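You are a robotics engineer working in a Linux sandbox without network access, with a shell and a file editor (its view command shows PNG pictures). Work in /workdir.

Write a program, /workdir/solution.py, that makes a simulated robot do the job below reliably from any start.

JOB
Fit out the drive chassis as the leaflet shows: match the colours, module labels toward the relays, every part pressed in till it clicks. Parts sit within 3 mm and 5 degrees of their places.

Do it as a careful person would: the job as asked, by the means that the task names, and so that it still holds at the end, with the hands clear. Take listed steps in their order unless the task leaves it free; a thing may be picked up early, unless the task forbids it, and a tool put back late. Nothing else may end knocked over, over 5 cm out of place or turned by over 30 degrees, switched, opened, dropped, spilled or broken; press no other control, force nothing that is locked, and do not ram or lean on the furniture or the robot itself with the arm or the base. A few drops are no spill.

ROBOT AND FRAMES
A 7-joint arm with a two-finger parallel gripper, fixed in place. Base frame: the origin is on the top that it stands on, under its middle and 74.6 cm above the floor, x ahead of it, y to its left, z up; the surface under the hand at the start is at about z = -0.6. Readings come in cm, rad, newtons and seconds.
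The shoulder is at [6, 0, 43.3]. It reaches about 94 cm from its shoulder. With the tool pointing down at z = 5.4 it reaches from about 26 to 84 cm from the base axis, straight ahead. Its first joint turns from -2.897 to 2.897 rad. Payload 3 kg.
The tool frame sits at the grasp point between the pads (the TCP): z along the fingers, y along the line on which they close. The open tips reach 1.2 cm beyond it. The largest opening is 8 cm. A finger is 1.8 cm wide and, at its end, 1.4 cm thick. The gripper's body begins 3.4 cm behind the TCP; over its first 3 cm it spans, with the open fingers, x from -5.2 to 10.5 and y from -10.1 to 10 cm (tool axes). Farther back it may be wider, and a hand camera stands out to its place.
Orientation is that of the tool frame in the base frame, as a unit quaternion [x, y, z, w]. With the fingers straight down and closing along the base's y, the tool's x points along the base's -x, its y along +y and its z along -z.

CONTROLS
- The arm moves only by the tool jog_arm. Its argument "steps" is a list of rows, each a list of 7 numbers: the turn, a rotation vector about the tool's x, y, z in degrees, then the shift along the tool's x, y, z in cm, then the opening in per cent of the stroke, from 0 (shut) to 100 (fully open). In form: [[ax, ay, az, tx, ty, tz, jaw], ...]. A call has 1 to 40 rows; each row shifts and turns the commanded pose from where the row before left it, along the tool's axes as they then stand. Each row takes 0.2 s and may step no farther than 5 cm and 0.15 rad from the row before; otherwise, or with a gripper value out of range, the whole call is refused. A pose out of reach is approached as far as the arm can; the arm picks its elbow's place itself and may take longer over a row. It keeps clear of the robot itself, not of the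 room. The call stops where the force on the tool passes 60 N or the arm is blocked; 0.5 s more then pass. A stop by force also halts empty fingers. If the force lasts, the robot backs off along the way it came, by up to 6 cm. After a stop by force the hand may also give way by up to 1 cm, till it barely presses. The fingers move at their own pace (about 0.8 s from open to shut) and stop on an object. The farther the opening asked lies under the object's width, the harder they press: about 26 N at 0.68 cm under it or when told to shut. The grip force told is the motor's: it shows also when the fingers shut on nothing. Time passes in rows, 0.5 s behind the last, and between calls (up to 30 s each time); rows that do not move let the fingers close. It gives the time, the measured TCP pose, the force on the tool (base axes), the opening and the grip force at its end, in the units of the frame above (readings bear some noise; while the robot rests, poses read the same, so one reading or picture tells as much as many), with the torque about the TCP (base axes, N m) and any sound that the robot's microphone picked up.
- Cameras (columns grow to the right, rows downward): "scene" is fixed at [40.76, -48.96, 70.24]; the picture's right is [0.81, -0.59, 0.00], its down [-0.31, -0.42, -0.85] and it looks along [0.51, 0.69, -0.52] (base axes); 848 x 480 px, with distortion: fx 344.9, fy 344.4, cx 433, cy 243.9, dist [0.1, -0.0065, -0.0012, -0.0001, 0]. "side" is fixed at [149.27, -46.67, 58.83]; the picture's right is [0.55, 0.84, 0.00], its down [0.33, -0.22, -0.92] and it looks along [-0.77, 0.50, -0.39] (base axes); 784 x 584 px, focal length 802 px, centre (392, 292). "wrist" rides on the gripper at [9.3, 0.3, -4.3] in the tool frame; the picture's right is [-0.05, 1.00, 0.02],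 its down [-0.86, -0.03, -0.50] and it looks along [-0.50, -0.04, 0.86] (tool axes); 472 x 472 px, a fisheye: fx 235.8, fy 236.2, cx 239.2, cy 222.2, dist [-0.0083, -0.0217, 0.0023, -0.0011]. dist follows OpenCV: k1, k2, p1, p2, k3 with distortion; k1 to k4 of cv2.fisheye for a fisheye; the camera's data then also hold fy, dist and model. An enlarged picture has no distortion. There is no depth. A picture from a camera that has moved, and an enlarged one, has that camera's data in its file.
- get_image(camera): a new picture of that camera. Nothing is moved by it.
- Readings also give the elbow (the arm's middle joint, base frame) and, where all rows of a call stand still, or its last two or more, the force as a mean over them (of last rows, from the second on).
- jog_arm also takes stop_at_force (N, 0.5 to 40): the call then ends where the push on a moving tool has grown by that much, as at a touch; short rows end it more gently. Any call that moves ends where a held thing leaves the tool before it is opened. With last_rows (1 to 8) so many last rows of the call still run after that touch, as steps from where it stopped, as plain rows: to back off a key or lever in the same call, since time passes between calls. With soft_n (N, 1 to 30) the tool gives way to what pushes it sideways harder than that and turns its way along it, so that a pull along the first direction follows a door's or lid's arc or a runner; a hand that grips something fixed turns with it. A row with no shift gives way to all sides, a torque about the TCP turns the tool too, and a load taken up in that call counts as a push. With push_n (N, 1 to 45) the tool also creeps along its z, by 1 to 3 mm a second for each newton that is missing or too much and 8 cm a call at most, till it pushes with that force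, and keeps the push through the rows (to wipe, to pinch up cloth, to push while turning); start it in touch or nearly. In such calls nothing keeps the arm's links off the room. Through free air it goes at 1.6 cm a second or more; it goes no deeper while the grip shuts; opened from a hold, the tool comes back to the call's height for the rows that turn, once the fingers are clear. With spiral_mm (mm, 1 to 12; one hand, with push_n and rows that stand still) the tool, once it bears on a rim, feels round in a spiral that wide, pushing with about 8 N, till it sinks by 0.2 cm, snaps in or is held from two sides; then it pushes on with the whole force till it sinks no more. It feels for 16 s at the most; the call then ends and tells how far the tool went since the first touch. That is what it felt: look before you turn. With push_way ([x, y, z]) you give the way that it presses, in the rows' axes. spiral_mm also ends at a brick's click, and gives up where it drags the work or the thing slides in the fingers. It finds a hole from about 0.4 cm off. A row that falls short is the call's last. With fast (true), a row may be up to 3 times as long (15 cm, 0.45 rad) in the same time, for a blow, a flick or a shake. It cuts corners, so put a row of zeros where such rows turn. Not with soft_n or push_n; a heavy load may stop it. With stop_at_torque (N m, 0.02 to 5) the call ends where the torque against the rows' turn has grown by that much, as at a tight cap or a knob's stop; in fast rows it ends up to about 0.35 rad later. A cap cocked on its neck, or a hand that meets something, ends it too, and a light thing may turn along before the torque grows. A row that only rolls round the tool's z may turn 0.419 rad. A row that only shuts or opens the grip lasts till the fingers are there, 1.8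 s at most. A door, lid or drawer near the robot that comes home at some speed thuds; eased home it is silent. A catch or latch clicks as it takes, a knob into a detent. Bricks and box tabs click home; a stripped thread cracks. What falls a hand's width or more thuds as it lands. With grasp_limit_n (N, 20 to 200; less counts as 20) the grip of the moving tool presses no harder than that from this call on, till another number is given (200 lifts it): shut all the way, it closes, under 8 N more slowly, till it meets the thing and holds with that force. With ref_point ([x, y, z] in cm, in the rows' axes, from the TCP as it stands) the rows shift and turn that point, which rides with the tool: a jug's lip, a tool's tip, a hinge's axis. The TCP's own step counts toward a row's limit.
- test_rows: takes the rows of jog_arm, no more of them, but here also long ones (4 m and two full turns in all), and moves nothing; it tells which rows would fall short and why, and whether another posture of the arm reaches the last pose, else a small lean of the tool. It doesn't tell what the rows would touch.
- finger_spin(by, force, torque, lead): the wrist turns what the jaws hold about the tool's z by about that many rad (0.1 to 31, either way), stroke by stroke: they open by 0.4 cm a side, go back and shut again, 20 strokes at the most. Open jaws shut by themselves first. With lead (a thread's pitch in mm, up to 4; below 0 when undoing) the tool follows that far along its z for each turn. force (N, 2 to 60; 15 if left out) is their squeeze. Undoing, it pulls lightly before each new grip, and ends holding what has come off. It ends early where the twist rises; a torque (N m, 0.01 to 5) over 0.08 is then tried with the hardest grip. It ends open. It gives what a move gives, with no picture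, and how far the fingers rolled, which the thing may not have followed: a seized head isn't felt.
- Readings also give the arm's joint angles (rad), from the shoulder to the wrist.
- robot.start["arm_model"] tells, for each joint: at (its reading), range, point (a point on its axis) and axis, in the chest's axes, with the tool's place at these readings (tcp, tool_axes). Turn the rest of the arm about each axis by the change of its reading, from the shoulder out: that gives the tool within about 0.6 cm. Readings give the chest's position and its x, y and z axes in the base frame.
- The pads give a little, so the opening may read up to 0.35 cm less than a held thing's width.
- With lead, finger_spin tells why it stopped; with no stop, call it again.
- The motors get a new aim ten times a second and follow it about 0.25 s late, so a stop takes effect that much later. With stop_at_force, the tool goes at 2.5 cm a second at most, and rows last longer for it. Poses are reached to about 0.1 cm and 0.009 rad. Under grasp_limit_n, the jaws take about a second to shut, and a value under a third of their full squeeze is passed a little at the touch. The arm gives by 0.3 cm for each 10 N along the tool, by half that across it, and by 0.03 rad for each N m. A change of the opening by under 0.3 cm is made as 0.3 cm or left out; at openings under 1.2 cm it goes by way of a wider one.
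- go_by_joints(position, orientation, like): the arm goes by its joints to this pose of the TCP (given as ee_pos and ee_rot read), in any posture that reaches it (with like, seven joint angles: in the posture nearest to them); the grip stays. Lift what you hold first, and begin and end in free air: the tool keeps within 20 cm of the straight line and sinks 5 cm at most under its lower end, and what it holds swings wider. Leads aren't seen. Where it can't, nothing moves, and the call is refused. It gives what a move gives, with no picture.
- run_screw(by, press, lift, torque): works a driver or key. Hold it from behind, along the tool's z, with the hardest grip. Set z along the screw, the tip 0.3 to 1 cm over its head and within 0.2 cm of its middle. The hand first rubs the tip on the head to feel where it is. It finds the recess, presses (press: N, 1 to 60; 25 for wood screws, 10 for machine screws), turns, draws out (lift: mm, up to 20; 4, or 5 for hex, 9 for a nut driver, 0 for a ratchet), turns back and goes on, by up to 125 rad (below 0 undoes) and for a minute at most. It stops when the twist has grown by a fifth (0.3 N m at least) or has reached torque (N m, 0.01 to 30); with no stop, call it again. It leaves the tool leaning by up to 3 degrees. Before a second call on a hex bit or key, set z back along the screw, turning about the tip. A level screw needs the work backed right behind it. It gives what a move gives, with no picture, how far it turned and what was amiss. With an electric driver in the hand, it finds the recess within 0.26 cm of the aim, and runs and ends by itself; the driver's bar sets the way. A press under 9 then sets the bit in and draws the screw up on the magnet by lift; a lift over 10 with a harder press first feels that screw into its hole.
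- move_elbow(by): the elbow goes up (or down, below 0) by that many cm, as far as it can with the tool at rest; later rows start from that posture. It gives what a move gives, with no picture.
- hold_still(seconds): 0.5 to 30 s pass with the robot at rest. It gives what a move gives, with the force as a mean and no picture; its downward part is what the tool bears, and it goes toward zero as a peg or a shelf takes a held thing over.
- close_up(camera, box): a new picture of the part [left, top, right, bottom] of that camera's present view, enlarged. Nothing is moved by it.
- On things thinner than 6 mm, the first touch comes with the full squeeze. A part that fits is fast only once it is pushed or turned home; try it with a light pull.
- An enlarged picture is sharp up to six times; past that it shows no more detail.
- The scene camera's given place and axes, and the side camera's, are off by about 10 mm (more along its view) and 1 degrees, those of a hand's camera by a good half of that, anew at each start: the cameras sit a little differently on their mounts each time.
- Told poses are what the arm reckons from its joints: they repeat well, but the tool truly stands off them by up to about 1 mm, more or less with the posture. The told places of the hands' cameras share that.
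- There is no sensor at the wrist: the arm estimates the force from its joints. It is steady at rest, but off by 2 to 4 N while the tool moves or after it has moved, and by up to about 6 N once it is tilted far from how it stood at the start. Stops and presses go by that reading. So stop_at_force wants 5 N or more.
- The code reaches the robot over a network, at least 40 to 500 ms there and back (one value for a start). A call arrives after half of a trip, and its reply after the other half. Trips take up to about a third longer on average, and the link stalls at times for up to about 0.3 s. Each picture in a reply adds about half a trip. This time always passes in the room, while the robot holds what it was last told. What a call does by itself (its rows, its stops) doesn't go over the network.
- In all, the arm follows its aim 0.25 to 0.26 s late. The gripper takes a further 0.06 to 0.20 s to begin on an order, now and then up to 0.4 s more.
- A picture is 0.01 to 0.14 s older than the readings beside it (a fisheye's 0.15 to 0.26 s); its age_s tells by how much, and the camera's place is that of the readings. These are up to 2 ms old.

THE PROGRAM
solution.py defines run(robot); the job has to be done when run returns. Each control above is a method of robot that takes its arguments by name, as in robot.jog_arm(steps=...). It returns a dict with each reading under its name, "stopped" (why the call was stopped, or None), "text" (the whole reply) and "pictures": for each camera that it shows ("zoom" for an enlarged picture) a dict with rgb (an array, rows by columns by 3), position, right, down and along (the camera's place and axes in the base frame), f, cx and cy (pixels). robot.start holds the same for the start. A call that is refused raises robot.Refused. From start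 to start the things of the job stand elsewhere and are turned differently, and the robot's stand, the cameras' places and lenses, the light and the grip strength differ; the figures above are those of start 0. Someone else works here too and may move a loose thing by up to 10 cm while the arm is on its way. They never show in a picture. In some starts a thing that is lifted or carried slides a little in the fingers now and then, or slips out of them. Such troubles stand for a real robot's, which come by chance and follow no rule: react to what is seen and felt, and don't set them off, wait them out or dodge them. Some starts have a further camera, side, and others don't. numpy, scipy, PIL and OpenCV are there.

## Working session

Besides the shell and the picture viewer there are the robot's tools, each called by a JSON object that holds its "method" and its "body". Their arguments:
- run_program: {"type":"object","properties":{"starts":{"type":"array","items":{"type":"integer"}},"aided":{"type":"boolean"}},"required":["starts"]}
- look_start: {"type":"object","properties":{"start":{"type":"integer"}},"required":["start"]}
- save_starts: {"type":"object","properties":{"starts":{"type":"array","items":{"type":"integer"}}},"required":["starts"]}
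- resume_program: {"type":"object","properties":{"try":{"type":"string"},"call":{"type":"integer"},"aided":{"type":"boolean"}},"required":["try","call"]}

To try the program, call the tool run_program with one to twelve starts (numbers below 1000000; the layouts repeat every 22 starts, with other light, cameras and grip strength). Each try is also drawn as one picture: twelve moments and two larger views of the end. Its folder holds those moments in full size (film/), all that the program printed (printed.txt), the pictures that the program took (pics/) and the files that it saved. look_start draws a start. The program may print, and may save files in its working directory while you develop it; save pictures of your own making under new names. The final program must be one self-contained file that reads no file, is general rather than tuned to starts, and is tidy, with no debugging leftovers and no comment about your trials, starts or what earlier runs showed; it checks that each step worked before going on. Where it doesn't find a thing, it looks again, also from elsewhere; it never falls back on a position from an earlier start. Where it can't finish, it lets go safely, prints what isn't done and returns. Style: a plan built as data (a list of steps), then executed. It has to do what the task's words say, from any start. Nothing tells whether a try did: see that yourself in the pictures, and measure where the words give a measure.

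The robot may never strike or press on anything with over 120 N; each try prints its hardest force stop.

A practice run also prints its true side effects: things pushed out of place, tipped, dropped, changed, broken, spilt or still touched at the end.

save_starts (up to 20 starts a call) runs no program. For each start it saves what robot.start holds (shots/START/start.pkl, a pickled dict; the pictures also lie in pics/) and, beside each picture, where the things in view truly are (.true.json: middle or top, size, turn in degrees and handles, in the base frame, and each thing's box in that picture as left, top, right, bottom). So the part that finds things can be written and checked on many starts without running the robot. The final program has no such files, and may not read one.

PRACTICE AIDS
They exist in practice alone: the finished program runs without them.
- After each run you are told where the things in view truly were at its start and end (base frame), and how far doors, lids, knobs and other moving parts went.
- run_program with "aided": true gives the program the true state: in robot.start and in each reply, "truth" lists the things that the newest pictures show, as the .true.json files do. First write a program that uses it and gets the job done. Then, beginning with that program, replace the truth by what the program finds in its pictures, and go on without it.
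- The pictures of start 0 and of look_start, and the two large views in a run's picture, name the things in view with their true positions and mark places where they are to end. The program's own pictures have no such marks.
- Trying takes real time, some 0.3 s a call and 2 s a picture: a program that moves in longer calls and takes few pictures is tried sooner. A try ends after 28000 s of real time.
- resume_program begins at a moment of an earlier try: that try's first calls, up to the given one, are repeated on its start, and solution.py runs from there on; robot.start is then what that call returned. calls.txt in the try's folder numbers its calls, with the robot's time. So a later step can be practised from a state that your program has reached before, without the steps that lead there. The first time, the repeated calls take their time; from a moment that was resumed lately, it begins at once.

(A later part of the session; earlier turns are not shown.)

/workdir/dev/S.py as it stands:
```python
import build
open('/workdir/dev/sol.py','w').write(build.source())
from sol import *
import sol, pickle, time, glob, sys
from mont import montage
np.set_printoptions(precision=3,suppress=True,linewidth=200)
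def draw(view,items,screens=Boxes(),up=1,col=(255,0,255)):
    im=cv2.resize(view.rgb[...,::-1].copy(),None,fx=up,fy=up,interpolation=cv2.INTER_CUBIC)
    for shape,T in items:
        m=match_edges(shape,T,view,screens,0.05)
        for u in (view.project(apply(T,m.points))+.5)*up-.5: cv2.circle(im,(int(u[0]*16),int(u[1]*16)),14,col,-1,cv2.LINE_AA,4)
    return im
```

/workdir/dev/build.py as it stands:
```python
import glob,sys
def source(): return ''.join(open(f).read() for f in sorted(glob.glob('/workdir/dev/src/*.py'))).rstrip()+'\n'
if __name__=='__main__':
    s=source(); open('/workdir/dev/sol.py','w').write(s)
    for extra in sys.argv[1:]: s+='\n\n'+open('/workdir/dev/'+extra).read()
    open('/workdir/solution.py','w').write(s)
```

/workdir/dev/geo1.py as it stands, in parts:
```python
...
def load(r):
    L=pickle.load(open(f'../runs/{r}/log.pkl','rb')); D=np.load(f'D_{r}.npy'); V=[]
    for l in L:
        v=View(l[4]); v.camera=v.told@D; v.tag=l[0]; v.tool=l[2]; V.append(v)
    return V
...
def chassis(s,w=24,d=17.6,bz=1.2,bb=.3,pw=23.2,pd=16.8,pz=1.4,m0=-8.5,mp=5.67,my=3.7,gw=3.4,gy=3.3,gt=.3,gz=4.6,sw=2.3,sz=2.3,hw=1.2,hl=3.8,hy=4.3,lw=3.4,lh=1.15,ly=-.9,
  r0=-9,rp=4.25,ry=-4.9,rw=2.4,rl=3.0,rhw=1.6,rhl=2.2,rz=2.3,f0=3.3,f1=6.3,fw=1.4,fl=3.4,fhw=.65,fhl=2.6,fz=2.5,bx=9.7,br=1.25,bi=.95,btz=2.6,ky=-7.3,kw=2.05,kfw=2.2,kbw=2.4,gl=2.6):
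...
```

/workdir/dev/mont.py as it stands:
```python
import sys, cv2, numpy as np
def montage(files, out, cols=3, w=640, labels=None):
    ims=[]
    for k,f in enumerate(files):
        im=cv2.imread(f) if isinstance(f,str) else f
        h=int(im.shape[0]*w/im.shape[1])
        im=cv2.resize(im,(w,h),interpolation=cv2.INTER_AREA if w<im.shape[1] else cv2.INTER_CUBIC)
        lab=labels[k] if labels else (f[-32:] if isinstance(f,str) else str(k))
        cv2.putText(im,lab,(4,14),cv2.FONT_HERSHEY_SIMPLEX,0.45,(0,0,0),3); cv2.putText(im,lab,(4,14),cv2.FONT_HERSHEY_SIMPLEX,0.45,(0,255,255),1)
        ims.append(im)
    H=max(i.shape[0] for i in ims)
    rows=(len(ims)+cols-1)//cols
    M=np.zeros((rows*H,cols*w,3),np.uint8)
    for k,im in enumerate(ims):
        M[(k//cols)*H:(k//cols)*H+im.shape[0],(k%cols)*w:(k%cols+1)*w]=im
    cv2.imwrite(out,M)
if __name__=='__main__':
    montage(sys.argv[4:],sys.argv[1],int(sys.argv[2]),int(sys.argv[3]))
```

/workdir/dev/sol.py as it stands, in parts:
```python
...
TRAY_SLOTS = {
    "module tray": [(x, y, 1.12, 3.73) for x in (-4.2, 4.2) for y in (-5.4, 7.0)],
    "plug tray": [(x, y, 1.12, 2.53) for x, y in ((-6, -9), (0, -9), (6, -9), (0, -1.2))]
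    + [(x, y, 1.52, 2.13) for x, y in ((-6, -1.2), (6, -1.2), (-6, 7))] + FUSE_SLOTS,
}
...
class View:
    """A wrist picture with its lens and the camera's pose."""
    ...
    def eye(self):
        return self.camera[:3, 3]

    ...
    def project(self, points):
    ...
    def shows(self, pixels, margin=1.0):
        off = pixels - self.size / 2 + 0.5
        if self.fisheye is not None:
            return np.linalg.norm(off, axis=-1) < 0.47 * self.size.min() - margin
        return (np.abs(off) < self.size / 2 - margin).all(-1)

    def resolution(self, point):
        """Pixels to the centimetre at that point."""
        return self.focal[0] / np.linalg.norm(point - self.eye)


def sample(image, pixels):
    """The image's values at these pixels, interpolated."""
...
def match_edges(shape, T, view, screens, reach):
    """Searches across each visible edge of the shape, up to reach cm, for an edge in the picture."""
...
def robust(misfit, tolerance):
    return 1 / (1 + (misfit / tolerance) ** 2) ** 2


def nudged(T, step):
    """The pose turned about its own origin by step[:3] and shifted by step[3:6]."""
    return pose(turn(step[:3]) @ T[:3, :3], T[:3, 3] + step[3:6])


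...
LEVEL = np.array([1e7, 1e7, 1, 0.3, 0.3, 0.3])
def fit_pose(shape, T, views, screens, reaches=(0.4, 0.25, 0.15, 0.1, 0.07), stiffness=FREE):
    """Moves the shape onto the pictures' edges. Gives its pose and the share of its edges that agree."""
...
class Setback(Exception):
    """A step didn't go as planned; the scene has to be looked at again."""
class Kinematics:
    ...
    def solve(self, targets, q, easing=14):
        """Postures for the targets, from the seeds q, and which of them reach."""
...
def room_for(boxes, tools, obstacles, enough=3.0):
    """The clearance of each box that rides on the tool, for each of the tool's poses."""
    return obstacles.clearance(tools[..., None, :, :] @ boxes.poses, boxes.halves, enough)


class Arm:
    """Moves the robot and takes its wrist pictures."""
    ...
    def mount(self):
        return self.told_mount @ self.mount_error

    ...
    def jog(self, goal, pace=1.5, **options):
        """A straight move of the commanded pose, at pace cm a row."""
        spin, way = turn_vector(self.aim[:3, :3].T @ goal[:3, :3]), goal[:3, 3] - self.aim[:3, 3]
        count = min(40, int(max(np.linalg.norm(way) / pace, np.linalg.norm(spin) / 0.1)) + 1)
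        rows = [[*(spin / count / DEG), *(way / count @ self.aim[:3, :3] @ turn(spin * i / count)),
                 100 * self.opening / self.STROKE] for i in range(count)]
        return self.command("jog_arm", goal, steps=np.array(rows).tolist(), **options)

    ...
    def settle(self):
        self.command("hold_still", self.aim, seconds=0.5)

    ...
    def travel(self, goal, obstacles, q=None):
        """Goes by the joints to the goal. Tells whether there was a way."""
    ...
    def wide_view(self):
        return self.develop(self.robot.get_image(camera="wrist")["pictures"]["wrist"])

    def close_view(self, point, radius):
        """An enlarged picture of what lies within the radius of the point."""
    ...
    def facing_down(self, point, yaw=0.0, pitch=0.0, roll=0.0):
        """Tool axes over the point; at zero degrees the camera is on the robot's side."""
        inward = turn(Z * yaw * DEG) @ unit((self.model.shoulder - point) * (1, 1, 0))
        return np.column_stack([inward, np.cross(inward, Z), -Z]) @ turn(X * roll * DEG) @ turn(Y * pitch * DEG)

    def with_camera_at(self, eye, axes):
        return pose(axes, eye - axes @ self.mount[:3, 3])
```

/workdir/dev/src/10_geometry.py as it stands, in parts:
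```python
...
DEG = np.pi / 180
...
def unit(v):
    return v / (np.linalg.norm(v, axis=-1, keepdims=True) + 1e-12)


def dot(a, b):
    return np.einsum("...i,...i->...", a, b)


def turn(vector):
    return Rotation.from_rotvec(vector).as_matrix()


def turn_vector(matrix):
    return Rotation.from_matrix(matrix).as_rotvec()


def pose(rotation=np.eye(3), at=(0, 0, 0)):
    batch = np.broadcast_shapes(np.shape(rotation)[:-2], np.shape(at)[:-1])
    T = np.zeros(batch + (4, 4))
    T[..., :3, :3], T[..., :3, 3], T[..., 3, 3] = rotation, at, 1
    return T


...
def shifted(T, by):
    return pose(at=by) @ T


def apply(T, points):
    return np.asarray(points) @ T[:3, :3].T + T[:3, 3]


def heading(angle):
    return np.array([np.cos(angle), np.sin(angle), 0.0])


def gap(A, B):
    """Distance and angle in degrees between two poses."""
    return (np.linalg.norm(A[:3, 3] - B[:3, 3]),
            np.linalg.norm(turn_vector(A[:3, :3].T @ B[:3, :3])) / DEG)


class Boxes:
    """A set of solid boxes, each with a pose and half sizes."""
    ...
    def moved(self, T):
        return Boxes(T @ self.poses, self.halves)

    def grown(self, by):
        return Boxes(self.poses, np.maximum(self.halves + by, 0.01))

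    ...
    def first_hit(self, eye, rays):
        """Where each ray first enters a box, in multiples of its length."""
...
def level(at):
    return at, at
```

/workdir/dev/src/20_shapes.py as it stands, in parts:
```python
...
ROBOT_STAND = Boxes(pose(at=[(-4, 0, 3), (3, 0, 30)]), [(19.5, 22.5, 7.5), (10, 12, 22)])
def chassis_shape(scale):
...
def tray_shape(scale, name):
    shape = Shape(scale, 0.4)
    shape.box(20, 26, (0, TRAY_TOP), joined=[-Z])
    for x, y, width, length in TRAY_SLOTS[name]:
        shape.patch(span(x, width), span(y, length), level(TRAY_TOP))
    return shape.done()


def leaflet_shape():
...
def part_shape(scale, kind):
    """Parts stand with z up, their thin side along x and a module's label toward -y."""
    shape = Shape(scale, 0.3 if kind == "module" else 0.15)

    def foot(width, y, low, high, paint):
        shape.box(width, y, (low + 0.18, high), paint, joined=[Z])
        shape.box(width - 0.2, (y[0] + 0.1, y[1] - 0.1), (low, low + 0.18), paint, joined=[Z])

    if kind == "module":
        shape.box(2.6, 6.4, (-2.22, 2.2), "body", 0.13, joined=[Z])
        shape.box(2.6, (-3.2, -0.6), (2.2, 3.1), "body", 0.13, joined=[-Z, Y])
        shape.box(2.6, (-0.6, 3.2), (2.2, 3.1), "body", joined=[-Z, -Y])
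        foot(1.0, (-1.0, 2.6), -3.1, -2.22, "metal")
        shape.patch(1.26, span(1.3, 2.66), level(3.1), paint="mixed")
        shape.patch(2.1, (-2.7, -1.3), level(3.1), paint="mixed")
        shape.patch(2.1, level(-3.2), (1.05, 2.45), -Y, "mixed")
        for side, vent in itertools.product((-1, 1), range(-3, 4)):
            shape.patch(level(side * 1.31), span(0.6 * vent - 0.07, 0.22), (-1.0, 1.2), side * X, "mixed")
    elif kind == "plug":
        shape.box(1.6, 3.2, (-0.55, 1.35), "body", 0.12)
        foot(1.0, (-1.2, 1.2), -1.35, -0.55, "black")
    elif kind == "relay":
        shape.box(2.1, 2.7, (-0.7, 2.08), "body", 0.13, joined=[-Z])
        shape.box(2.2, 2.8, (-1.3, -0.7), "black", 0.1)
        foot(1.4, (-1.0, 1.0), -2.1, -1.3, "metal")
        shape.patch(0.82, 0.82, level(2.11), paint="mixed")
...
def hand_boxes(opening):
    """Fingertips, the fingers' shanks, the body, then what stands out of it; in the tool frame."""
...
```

```bash
cd /workdir; ls runs/008_start110 runs/008_start110/pics | head -40; cd dev; python3 mont.py ../pics/m1.png 6 320 $(ls ../runs/008_start110/pics/*.png | grep -v 000_)
```

```text
runs/008_start110:
calls.txt
film
film.png
pics
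printed.txt
solution.py
survey.pkl

runs/008_start110/pics:
000_scene.json
000_scene.png
000_side.json
000_side.png
000_wrist.json
000_wrist.png
005_wrist.json
005_wrist.png
006_zoom.json
006_zoom.png
007_zoom.json
007_zoom.png
011_wrist.json
011_wrist.png
012_zoom.json
012_zoom.png
013_zoom.json
013_zoom.png
017_wrist.json
017_wrist.png
018_zoom.json
018_zoom.png
019_zoom.json
019_zoom.png
023_wrist.json
023_wrist.png
024_zoom.json
024_zoom.png
025_zoom.json
025_zoom.png
```

View /workdir/pics/m1.png

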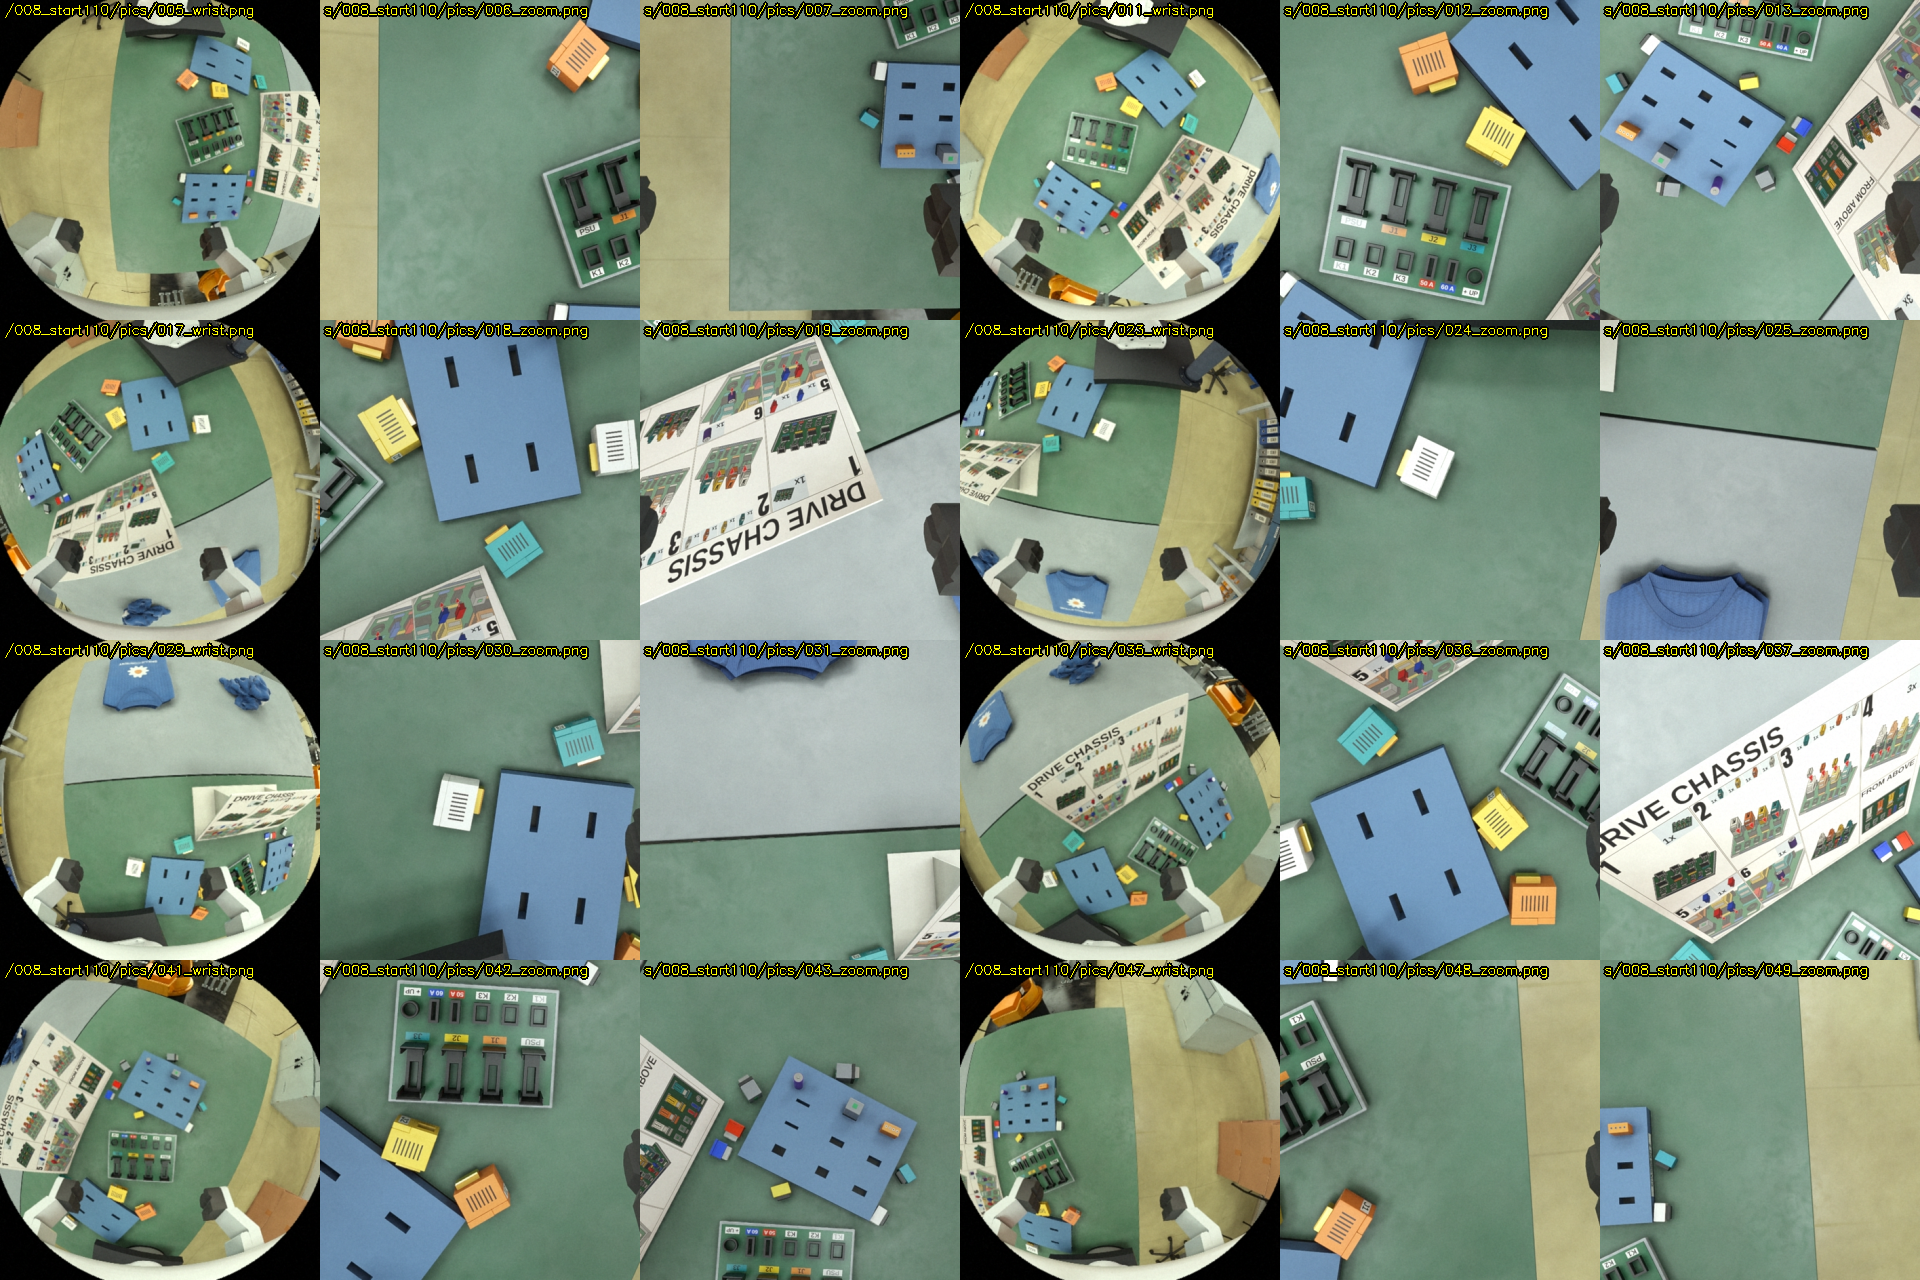

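```bash
cd /workdir/dev; df -h /workdir | tail -1
sed -i 's/span(0.6 \* vent - 0.07, 0.22)/span(0.6 * vent - 0.09, 0.22)/; s/(-2.22, 2.2), "body"/(-2.2, 2.2), "body"/; s/-3.1, -2.22, "metal"/-3.1, -2.2, "metal"/; s/level(-3.2), (1.05, 2.45)/level(-3.2), (0.75, 2.13)/' src/20_shapes.py
cat > src/50_fixtures.py <<'EOF'
# ---------------------------------------------------------------- finding the chassis, the trays and the leaflet

CELL = 0.5
MAP_CORNER = np.array([-30.0, -65.0])
MAP_CELLS = MAP_CORNER + CELL * np.stack(np.meshgrid(np.arange(270), np.arange(320)), -1)


@dataclass(eq=False)
class Thing:
    name: str
    kind: str
    colour: str = ""
    shape: Shape = None
    T: np.ndarray = None

    def boxes(self):
        return self.shape.solids.moved(self.T)


def mount_error_by_features(views):
    """The correction of the camera's mount that makes the rays to matched features meet."""
    sift, features, pairs = cv2.SIFT_create(500), [], []
    for view in views:
        points, descriptors = sift.detectAndCompute(cv2.cvtColor(view.rgb, cv2.COLOR_RGB2GRAY), None)
        if len(points) > 5:
            features.append((view.told, view.rays(cv2.KeyPoint_convert(points) - 0.25) @ view.camera[:3, :3], descriptors))
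    for (A, a, first), (B, b, second) in itertools.combinations(features, 2):
        if 5 < gap(A, B)[0] < 45:
            pairs += [((A, B), (a[m.queryIdx], b[m.trainIdx]))
                      for m, rival in cv2.BFMatcher().knnMatch(first, second, k=2) if m.distance < 0.7 * rival.distance]
    if len(pairs) < 30:
        raise Setback("the pictures have too little in common")
    cameras, rays = map(np.array, zip(*pairs))

    def misses(step, chosen):
        C = cameras[chosen] @ nudged(np.eye(4), step)
        ways = dot(C[..., :3, :3], rays[chosen][:, :, None])
        return dot(unit(np.cross(ways[:, 0], ways[:, 1])), C[:, 0, :3, 3] - C[:, 1, :3, 3])

    step = np.zeros(6)
    for limit in (3, 1.2, 0.5, 0.25):
        chosen = np.abs(misses(step, slice(None))) < limit
        step = least_squares(lambda s: np.r_[np.arctan(misses(s, chosen) * 4 / limit), 100 * s[:3], 2 * s[3:]], step).x
    return nudged(np.eye(4), step)


def from_above(view, image, height, screens=Boxes()):
    """The image laid on the map at this height, and how well each cell is seen."""
    points = np.dstack([MAP_CELLS, np.full(MAP_CELLS.shape[:2], height)])
    pixels = view.project(points)
    seen = view.shows(pixels, 3)
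    seen[seen] = (screens + view.hand.grown(0.15)).first_hit(view.eye, points[seen] - view.eye) > 1
    return sample(image, pixels), seen * unit(view.eye - points)[..., 2].clip(0) ** 2


def edge_map(views, height, screens):
    """Edges at this height as the views agree on them: complex numbers of twice their angle."""
    total, weights = 0, 0.3
    for view in views:
        blur = max(0.4 * CELL * view.focal[0] / (view.eye[2] - height), 0.5)
        laid, weight = from_above(view, cv2.GaussianBlur(view.rgb.astype(np.float32), (0, 0), blur), height, screens)
        weight = cv2.erode(weight, np.ones((3, 3)))
        doubled = ((np.gradient(laid, axis=0) - 1j * np.gradient(laid, axis=1)) ** 2).sum(2)
        total, weights = total + weight * doubled / (np.abs(doubled) + 150), weights + weight
    return total / weights


def peaks(response, count, apart):
    """Rows and columns of the highest local maxima of a map."""
    rows, columns = np.nonzero(response >= cv2.dilate(response, np.ones((2 * int(apart / CELL) + 1,) * 2)))
    best = np.argsort(-response[rows, columns])[:count]
    return list(zip(rows[best], columns[best]))


def locate(shape, views, screens, table):
    """Searches the whole bench for a shape that stands level. Gives its pose and the edges' agreement."""
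    lines = shape.lines[np.abs(shape.lines[:, 5]) < 0.1]
    layers = np.round(lines[:, 2] / 2)
    rows, columns = np.meshgrid(*map(np.fft.fftfreq, MAP_CELLS.shape[:2]), indexing="ij")
    smoothing = np.exp(-15 * (rows ** 2 + columns ** 2))
    spectra = {layer: smoothing * np.fft.fft2(edge_map(views, table + lines[layers == layer, 2].mean(), screens))
               for layer in np.unique(layers)}
    best, best_yaw = np.zeros((2,) + smoothing.shape)
    for yaw in np.arange(0, 360, 3) * DEG:
        cells = np.round(lines[:, :3] @ turn(Z * yaw).T / CELL).astype(int)
        doubled = ((lines[:, 3] + 1j * lines[:, 4]) * np.exp(1j * yaw)) ** 2
        product = 0
        for layer, spectrum in spectra.items():
            template, chosen = np.zeros_like(spectrum), layers == layer
            np.add.at(template, (cells[chosen, 1], cells[chosen, 0]), doubled[chosen])
            product = product + spectrum * np.fft.fft2(template).conj()
        response = np.fft.ifft2(product).real
        best_yaw[response > best], best = yaw, np.maximum(best, response)
    guesses = [pose(turn(Z * (best_yaw[cell] + flip)), (*MAP_CELLS[cell], table))
               for cell in peaks(best, 3, 3) for flip in (0, np.pi)]
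    return max((fit_pose(shape, T, views, screens, (1.0, 0.7, 0.5), LEVEL) for T in guesses), key=lambda fit: fit[1])


def adjust(fixtures, views, reach):
    """Fits the fixtures' places, the table's height, the kit's size and the camera's mount together.

    Moves the fixtures; gives the factor on the kit's size and the change of the mount.
    """
    stiffness = np.r_[[3e3] * 3, [1.0] * 3, 1.0, 1.0, [1.0] * 3 * len(fixtures)]
    blocks = []
    for (i, thing), view in itertools.product(enumerate(fixtures), views):
        screens = sum((other.boxes() for other in fixtures if other is not thing), ROBOT_STAND)
        match = match_edges(thing.shape, thing.T, view, screens, reach)
        arms, n, axes = match.points @ thing.T[:3, :3].T, match.planes, view.camera[:3, :3]
        J = np.zeros((len(n), len(stiffness)))
        J[:, :8] = np.c_[np.cross(n, arms + thing.T[:3, 3] - view.eye) @ axes, -n @ axes,
                         dot(arms, n) * (thing.kind != "leaflet"), n[:, 2]]
        J[:, 8 + 3 * i:11 + 3 * i] = np.c_[np.cross(arms, n)[:, 2], n[:, :2]]
        sharpness = min(1.0, view.resolution(thing.T[:3, 3]) / 18) ** 2 * (0.05 if thing.kind == "leaflet" else 1)
        blocks.append((J, match.misfit(thing.T), match.weight * match.strength * sharpness))
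    J, misfit, trust = map(np.concatenate, zip(*blocks))
    step = np.zeros(len(stiffness))
    for _ in range(4):
        weighted = J.T * trust * robust(misfit + J @ step, 0.7 * reach)
        step = -np.linalg.solve(weighted @ J + np.diag(stiffness), weighted @ misfit)
    for thing, (yaw, x, y) in zip(fixtures, step[8:].reshape(-1, 3)):
        thing.T = nudged(thing.T, np.array([0, 0, yaw, x, y, step[7]]))
    return 1 + step[6], nudged(np.eye(4), step[:6])


EOF
cat >> S.py <<'EOF'

def load_views(recs):
    vs=[]
    for d in recs:
        v=View.__new__(View); v.__dict__.update(d)
        if v.rgb.ndim<3: v.rgb=cv2.imdecode(v.rgb,1)
        h=hand_boxes(d['width']).moved(d['tool']); v.hand=Boxes(h.poses[:7],h.halves[:7]).grown(0.1); vs.append(v)
    return vs
EOF
cat > t1.py <<'EOF'
from S import *
def fshape(kind,s): return leaflet_shape() if kind=='leaflet' else chassis_shape(s) if kind=='chassis' else tray_shape(s,kind)
for r in sys.argv[1:]:
    vs=load_views(pickle.load(open(r+'/survey.pkl','rb'))); t=time.time()
    D=mount_error_by_features(vs); print(turn_vector(D[:3,:3])/DEG,D[:3,3],time.time()-t)
    for v in vs: v.camera=v.told@D
    fx=[]; scr=ROBOT_STAND; s=.965
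    for kind in ('leaflet','chassis','plug tray','module tray'):
        th=Thing(kind,kind,shape=fshape(kind,s)); th.T,a=locate(th.shape,vs,scr,-.5); fx.append(th); scr=scr+th.boxes().grown(.5)
        print(kind,th.T[:3,3],np.degrees(np.arctan2(th.T[1,0],th.T[0,0])).round(1),round(a,2),round(time.time()-t,1))
    for reach in (.6,.4,.25,.15):
        k,d=adjust(fx,vs,reach); s*=k; D=D@d
        for v in vs: v.camera=v.told@D
        for th in fx: th.shape=fshape(th.kind,s)
        print(round(s,4),turn_vector(D[:3,:3])/DEG,D[:3,3],[th.T[:3,3] for th in fx],round(time.time()-t,1))
montage([draw(v,[(th.shape,th.T) for th in fx]) for v in vs[3:9]],'../pics/m1.png',3,472)
EOF
python3 t1.py ../runs/008_start110 ../runs/008_start111
```

```text
/dev/vda        252G  1.8G   80G   3% /
[-0.262  0.189 -0.258] [-0.108 -0.269  0.15 ] 1.276097297668457
leaflet [55.309 36.018  0.204] -9.2 0.99 2.7
chassis [50.683 13.75  -0.075] 103.6 0.89 4.5
plug tray [75.273 13.411  0.06 ] -9.2 0.94 5.8
module tray [22.883 23.004  0.129] -21.0 0.98 7.0
0.9672 [-0.225  0.217 -0.268] [-0.131 -0.24   0.144] [array([55.299, 36.028,  0.221]), array([50.67 , 13.753, -0.058]), array([75.271, 13.408,  0.077]), array([22.883, 22.999,  0.147])] 7.1
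0.9672 [-0.238  0.22  -0.275] [-0.133 -0.255  0.166] [array([55.297, 36.029,  0.242]), array([50.667, 13.753, -0.037]), array([75.262, 13.42 ,  0.098]), array([22.895, 23.006,  0.168])] 7.3
0.967 [-0.25   0.218 -0.28 ] [-0.134 -0.267  0.187] [array([55.3  , 36.027,  0.252]), array([50.664, 13.753, -0.027]), array([75.258, 13.431,  0.108]), array([22.904, 23.011,  0.177])] 7.5
0.9671 [-0.258  0.221 -0.282] [-0.138 -0.277  0.196] [array([55.302, 36.025,  0.25 ]), array([50.663, 13.753, -0.029]), array([75.259, 13.437,  0.106]), array([22.908, 23.011,  0.175])] 7.7
[ 0.093 -0.825  0.235] [-0.174  0.143 -0.493] 1.1289598941802979
leaflet [34.719 18.845  0.2  ] 105.0 0.99 2.5
chassis [56.416 22.235 -0.246] 153.9 0.91 4.3
plug tray [48.314 46.481  0.049] 103.2 0.92 5.6
module tray [60.351 -8.469  0.018] 101.2 0.93 6.8
0.9583 [ 0.113 -0.825  0.222] [-0.169  0.147 -0.438] [array([34.725, 18.852,  0.287]), array([56.418, 22.225, -0.16 ]), array([48.297, 46.441,  0.135]), array([60.345, -8.44 ,  0.104])] 7.0
0.9568 [ 0.121 -0.833  0.233] [-0.16   0.144 -0.41 ] [array([34.741, 18.854,  0.328]), array([56.423, 22.205, -0.119]), array([48.287, 46.425,  0.176]), array([60.34 , -8.435,  0.145])] 7.2
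0.9563 [ 0.114 -0.83   0.245] [-0.161  0.132 -0.393] [array([34.753, 18.854,  0.356]), array([56.421, 22.198, -0.091]), array([48.282, 46.414,  0.204]), array([60.339, -8.433,  0.173])] 7.4
0.9561 [ 0.092 -0.823  0.246] [-0.171  0.112 -0.391] [array([34.756, 18.853,  0.367]), array([56.421, 22.196, -0.079]), array([48.279, 46.411,  0.215]), array([60.339, -8.433,  0.185])] 7.6
```

View /workdir/pics/m1.png

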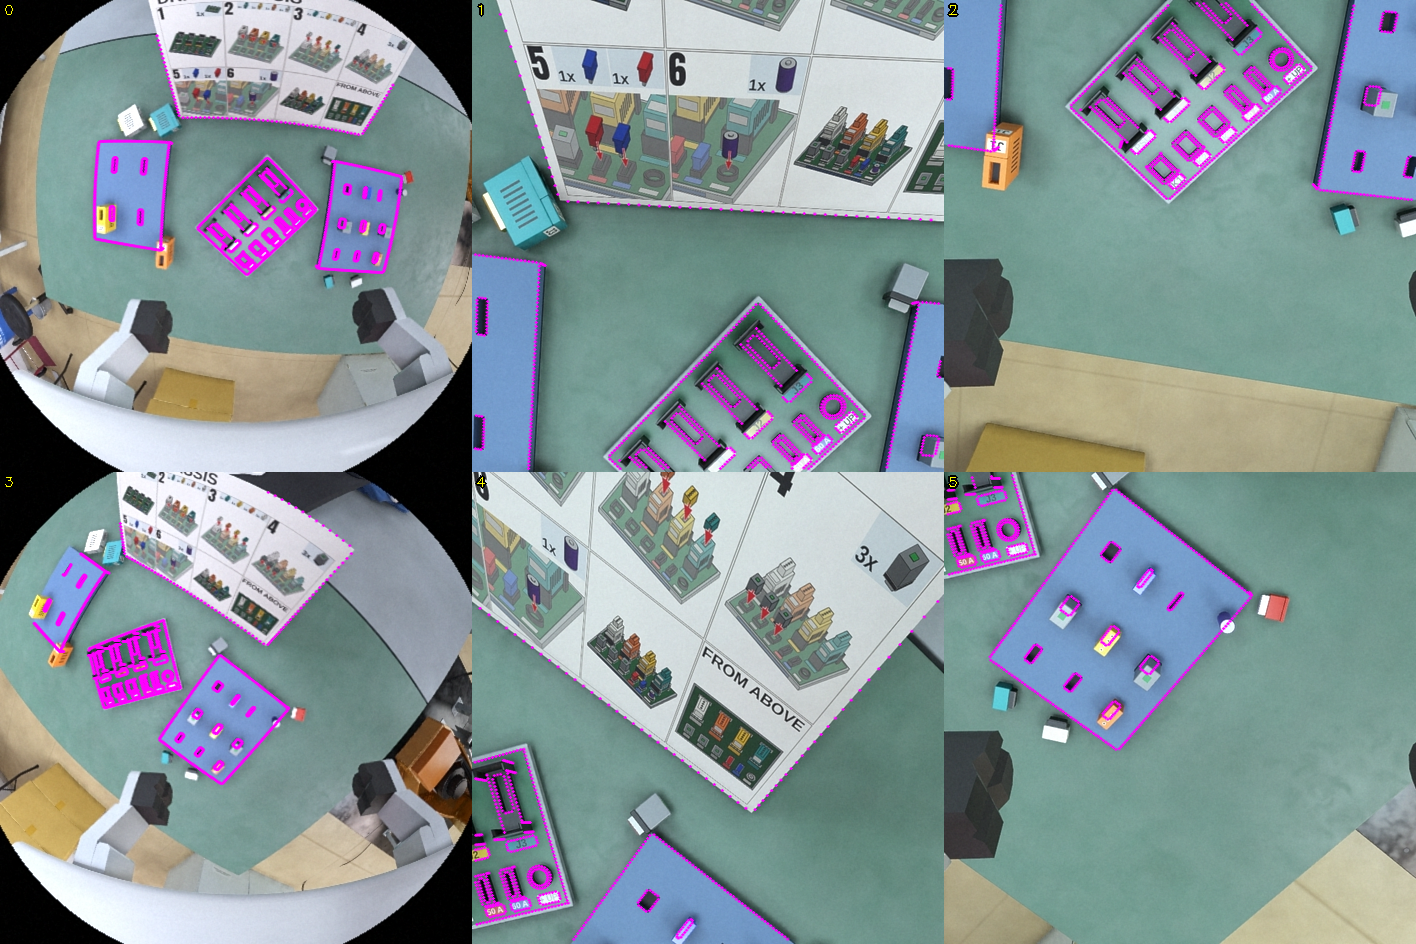

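```bash
cd /workdir/dev
cat > src/70_scene.py <<'EOF'
# ---------------------------------------------------------------- what is known of the bench

SURVEY = [(bearing, 46, 0, 25) for bearing in (-10, 22, 54, 86)] + [(bearing, 58, 180, 34) for bearing in (74, 44, 14, -16)]
WIDER_SURVEY = [(bearing, 44, 90, 10) for bearing in (-45, -10, 25, 60, 95, 120)]


def slab(top):
    return Boxes(pose(at=(0, 0, top - 20)), (300, 300, 20))


class Bench:
    """Finds the fixtures and chooses places to look from."""

    def __init__(self, arm):
        self.arm = arm
        self.scale = 0.965
        self.fixtures = [Thing(kind, kind) for kind in ("leaflet", "chassis", *TRAY_SLOTS)]
        self.leaflet, self.chassis, *self.trays = self.fixtures
        self.parts = []
        self.overview = []
        self.resize(1.0)

    @property
    def table(self):
        return self.chassis.T[2, 3]

    def resize(self, factor):
        self.scale *= factor
        self.leaflet.shape, self.chassis.shape = leaflet_shape(), chassis_shape(self.scale)
        for tray in self.trays:
            tray.shape = tray_shape(self.scale, tray.kind)

    def things(self, *left_out):
        return sum((thing.boxes() for thing in self.fixtures + self.parts
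                    if thing.T is not None and thing not in left_out), ROBOT_STAND)

    def obstacles(self, *left_out):
        return self.things(*left_out) + slab(self.table)

    def sweep(self, stations):
        """Pictures of the whole bench from high above it."""
        arm, views = self.arm, []
        foot = arm.model.shoulder * (1, 1, 0)
        known = all(thing.T is not None for thing in self.fixtures)
        obstacles = self.things() + slab(self.table + 10) if known else ROBOT_STAND + slab(29)
        for bearing, radius, yaw, pitch in stations:
            way = heading(bearing * DEG)
            eye = foot + radius * way + 52 * Z
            if arm.travel(arm.with_camera_at(eye, arm.facing_down(eye, yaw, pitch)), obstacles):
                arm.settle()
                views += [arm.wide_view(), arm.close_view(foot + 40 * way, 20), arm.close_view(foot + 70 * way, 25)]
        return views

    def set_mount(self, error, views):
        self.arm.mount_error = error
        for view in views:
            view.camera = view.told @ error

    def calibrate(self, views, reaches):
        for reach in reaches:
            factor, change = adjust(self.fixtures, views, reach)
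            self.resize(factor)
            self.set_mount(self.arm.mount_error @ change, views)

    def find_fixtures(self):
        self.arm.jog(shifted(self.arm.aim, Z * max(0, 42 - self.arm.tool[2, 3])), 4)
        for stations in (SURVEY, WIDER_SURVEY):
            self.overview += self.sweep(stations)
            self.set_mount(mount_error_by_features(self.overview), self.overview)
            for thing in self.fixtures:
                T, agreement = locate(thing.shape, self.overview, self.things(thing).grown(0.3), 0.0)
                thing.T = T if agreement > 0.7 else None
            missing = [thing.name for thing in self.fixtures if thing.T is None]
            if not missing:
                for thing in self.fixtures:
                    thing.T[2, 3] = self.trays[0].T[2, 3]
                self.calibrate(self.overview, (0.5, 0.3, 0.2))
                return
        raise Setback("didn't find the " + ", ".join(missing))

    def viewpoints(self, point, distance, leans):
        """Tool poses from which the camera sees the point, and the directions from the point to it."""
        arm = self.arm
        sights = np.array([Z] + [unit(Z + slope * heading(angle * DEG)) for slope in (0.35, 0.7) for angle in range(0, 360, 30)])
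        rivals = [part for part in self.parts if part.T is not None and np.linalg.norm(part.T[:3, 3] - point) < 1.5]
        sights = sights[self.things(*rivals).first_hit(point, sights) > distance]
        axes = np.array([arm.facing_down(point, yaw, *lean) for yaw in range(0, 360, 45) for lean in leans])
        sight, axis = (index.ravel() for index in np.indices((len(sights), len(axes))))
        looking = -(sights[sight, None] @ axes[axis])[:, 0]
        clear = (looking @ arm.mount[:3, 2] > np.cos(33 * DEG)) & (looking[:, 0] > -0.55)
        return arm.with_camera_at(point + distance * sights[sight[clear]], axes[axis[clear]]), sights[sight[clear]]

    def visit(self, tools, costs):
        """Takes the arm to the cheapest of these poses above the work that it can reach. Gives its index."""
        arm, obstacles = self.arm, self.things() + slab(self.table + 8)
        roomy = np.flatnonzero(room_for(hand_boxes(arm.width) + arm.load, tools, obstacles).min(1) > 1.5)
        order = roomy[np.argsort(costs[roomy])]
        for chosen in np.split(order, range(40, len(order), 40)) if len(order) else ():
            postures, strain = arm.model.postures(tools[chosen], obstacles, arm.joints)
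            for i in np.argsort(costs[chosen] + strain)[:min(3, np.isfinite(strain).sum())]:
                if arm.travel(tools[chosen[i]], obstacles, postures[i]):
                    arm.settle()
                    return chosen[i]
        raise Setback("there is no place to look from")

    def calibrate_on_chassis(self):
        """Looks at the chassis with the hand turned and leant in many ways, which fixes the camera's mount."""
        middle = apply(self.chassis.T, 5 * Z)
        tools, _ = self.viewpoints(middle, 21, [(0, 0), (-30, 0), (40, 0), (0, 35), (0, -35)])
        costs, views = np.zeros(len(tools)), []
        for _ in range(8):
            axes = tools[self.visit(tools, costs), :3, :3]
            costs += 4 * np.exp(dot(tools[:, :3, :3], axes).sum(1) - 3)
            views.append(self.arm.close_view(apply(self.chassis.T, 2 * Z), 11))
        self.calibrate(self.overview + views, (0.5, 0.35, 0.25, 0.15, 0.1, 0.08, 0.08))
        return views

    def look_round(self, point, radius, count=2):
        """Close pictures of a place from well separated directions."""
        arm, views = self.arm, []
        tools, sights = self.viewpoints(point, 20, [(0, 0), (-25, 0), (25, 0), (45, 0)])
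        costs = 0.3 * (3 - dot(tools[:, :3, :3], arm.tool[:3, :3]).sum(1)) + 3 * (1 + tools[:, 2, 2]) + 3 * sights[:, 2]
        for _ in range(count):
            sight = sights[self.visit(tools, costs)]
            costs += 8 * np.exp(8 * (sights @ sight - 1))
            views.append(arm.close_view(point, radius))
        return views


EOF
cat > x4.py <<'EOF'
import pickle, time, traceback
class Spy:
    def __init__(s,r): s.r=r; s.start=r.start; s.Refused=r.Refused; s.truth={}; s.take(r.start)
    def take(s,rep):
        t=rep.get('truth') or []
        if isinstance(t,dict): t=t.get('things',[])
        for x in t: s.truth[(x['name'],tuple(np.round(np.array(x['centre'])/2)) if 'relay' in x['name'] else 0)]=x
    def __getattr__(s,n):
        def f(**k):
            rep=getattr(s.r,n)(**k); s.take(rep); return rep
        return f
def run(robot):
    robot=Spy(robot); arm=Arm(robot); out={'parts':[]}; t0=time.time()
    dev=arm.develop
    def develop(p):
        v=dev(p); v.tool=arm.tool; v.width=arm.width; return v
    arm.develop=develop
    pack=lambda vs:[dict(v.__dict__,hand=None,rgb=cv2.imencode('.png',v.rgb)[1].ravel()) for v in vs]
    b=Bench(arm)
    try:
        b.find_fixtures()
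        out['chassis']=pack(b.calibrate_on_chassis())
        out['fix']=([t.T for t in b.fixtures],b.scale,arm.mount_error)
        print(round(b.table,2),round(b.scale,4),round(time.time()-t0))
        done=[]
        for x in sorted(robot.truth.values(),key=lambda x:np.arctan2(x['centre'][1],x['centre'][0])):
            if 'chassis' in x['name'] or any(np.linalg.norm(np.subtract(x['centre'],d))<1 for d in done): continue
            done.append(x['centre'])
            try: out['parts'].append((x,pack(b.look_round(np.array(x['centre'])+np.random.uniform(-.5,.5,3),6.5 if 'module' in x['name'] else 4.5,3))))
            except Setback as e: print(x['name'],e)
    except Exception: print(traceback.format_exc()[-400:])
    out['survey']=pack(b.overview); out['truth']=list(robot.truth.values())
    pickle.dump(out,open('data.pkl','wb')); print(len(out['parts']),round(time.time()-t0),round(time.process_time()))
EOF
python3 build.py x4.py
```

```text
(no output)
```

{"method": "run_program", "body": {"starts": [110,112], "aided": true}}

```text
start 110: the program ran to its end; ended at 334 s after 200 calls; force stops 0; side effects: none; picture: runs/009_start110/film.png
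truly, at the start (base frame, cm): drive chassis middle [50.7, 13.8, 1.6], turned 103.0 degrees; white power module middle [11.8, 35.5, 0.6], turned -37.0 degrees; orange drive module middle [31.2, 6.9, 0.6], turned 35.0 degrees; yellow drive module middle [34.9, 18.3, 0.6], turned 174.0 degrees; teal drive module middle [30.1, 39.3, 0.6], turned -101.0 degrees; white terminal plug middle [65.1, 0.9, 0.1], turned -105.0 degrees; orange terminal plug middle [79.7, 3.9, 1.8], turned -7.0 degrees; yellow terminal plug middle [64.1, 18.5, 0.1], turned -146.0 degrees; teal terminal plug middle [73.6, -1.4, 0.1], turned 140.0 degrees; plug-in relay middle [87.6, 13.8, 0.4], turned 105.0 degrees; plug-in relay middle [80.9, 11.1, 2.6], turned 171.0 degrees; plug-in relay middle [79.6, 29.2, 0.4], turned -130.0 degrees; red flat fuse middle [71.8, 29.7, -0.1], turned 170.0 degrees; blue flat fuse middle [67.9, 30.6, -0.1], turned -97.0 degrees; clock battery middle [82.5, 21.2, 2.9], turned -165.0 degrees; chassis module board middle [23.0, 23.0, 0.3], turned -21.0 degrees
truly, at the end (base frame, cm): drive chassis middle [50.7, 13.8, 1.6], turned 103.0 degrees; white power module middle [11.8, 35.5, 0.6], turned -37.0 degrees; orange drive module middle [31.2, 6.9, 0.6], turned 35.0 degrees; yellow drive module middle [34.9, 18.3, 0.6], turned 174.0 degrees; teal drive module middle [30.1, 39.3, 0.6], turned -101.0 degrees; white terminal plug middle [65.1, 0.9, 0.1], turned -105.0 degrees; orange terminal plug middle [79.7, 3.9, 1.8], turned -7.0 degrees; yellow terminal plug middle [64.1, 18.5, 0.1], turned -146.0 degrees; teal terminal plug middle [73.6, -1.4, 0.1], turned 140.0 degrees; plug-in relay middle [87.6, 13.8, 0.4], turned 105.0 degrees; plug-in relay middle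 [80.9, 11.1, 2.6], turned 171.0 degrees; plug-in relay middle [79.6, 29.2, 0.4], turned -130.0 degrees; red flat fuse middle [71.8, 29.7, -0.1], turned 170.0 degrees; blue flat fuse middle [67.9, 30.6, -0.1], turned -97.0 degrees; clock battery middle [82.5, 21.2, 2.9], turned -165.0 degrees; chassis module board middle [23.0, 23.0, 0.3], turned -21.0 degrees
-0.62 0.9677 79
14 222 15

start 112: the program ran to its end; ended at 245 s after 191 calls; force stops 0; side effects: none; picture: runs/009_start112/film.png
truly, at the start (base frame, cm): drive chassis middle [36.3, 42.3, 1.7], turned 46.0 degrees; white power module middle [56.8, 3.9, 0.7], turned -155.0 degrees; orange drive module middle [63.4, 36.8, 0.7], turned -169.0 degrees; yellow drive module middle [68.6, 16.1, 0.7], turned -14.0 degrees; teal drive module middle [34.0, 19.0, 0.7], turned 23.0 degrees; white terminal plug middle [37.1, 69.8, 0.2], turned -64.0 degrees; orange terminal plug middle [32.0, 70.1, 0.2], turned 38.0 degrees; yellow terminal plug middle [19.4, 62.8, 2.0], turned 39.0 degrees; teal terminal plug middle [28.4, 74.0, 0.2], turned 129.0 degrees; plug-in relay middle [24.0, 66.5, 2.7], turned -140.0 degrees; plug-in relay middle [14.8, 59.0, 2.7], turned 39.0 degrees; plug-in relay middle [13.5, 47.8, 0.5], turned -78.0 degrees; red flat fuse middle [3.1, 61.9, -0.1], turned -50.0 degrees; blue flat fuse middle [25.6, 56.9, 2.0], turned 39.0 degrees; clock battery middle [17.6, 51.3, 3.1], turned -146.0 degrees
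truly, at the end (base frame, cm): drive chassis middle [36.3, 42.3, 1.7], turned 46.0 degrees; white power module middle [56.8, 3.9, 0.7], turned -155.0 degrees; orange drive module middle [63.4, 36.8, 0.7], turned -169.0 degrees; yellow drive module middle [68.6, 16.1, 0.7], turned -14.0 degrees; teal drive module middle [34.0, 19.0, 0.7], turned 23.0 degrees; white terminal plug middle [37.1, 69.8, 0.2], turned -64.0 degrees; orange terminal plug middle [32.0, 70.1, 0.2], turned 38.0 degrees; yellow terminal plug middle [19.4, 62.8, 2.0], turned 39.0 degrees; teal terminal plug middle [28.4, 74.0, 0.2], turned 129.0 degrees; plug-in relay middle [24.0, 66.5, 2.7], turned -140.0 degrees; plug-in relay middle [14.8, 59.0, 2.7], turned 39.0 degrees; plug-in relay middle [13.5, 47.8, 0.5], turned -78.0 degrees; red flat fuse middle [3.1, 61.9, -0.1], turned -50.0 degrees; blue flat fuse middle [25.6, 56.9, 2.0], turned 39.0 degrees; clock battery middle [17.6, 51.3, 3.1], turned -146.0 degrees; chassis plug board middle [20.4, 61.6, 0.4], turned -141.0 degrees
-0.58 0.9946 69
14 184 15
```

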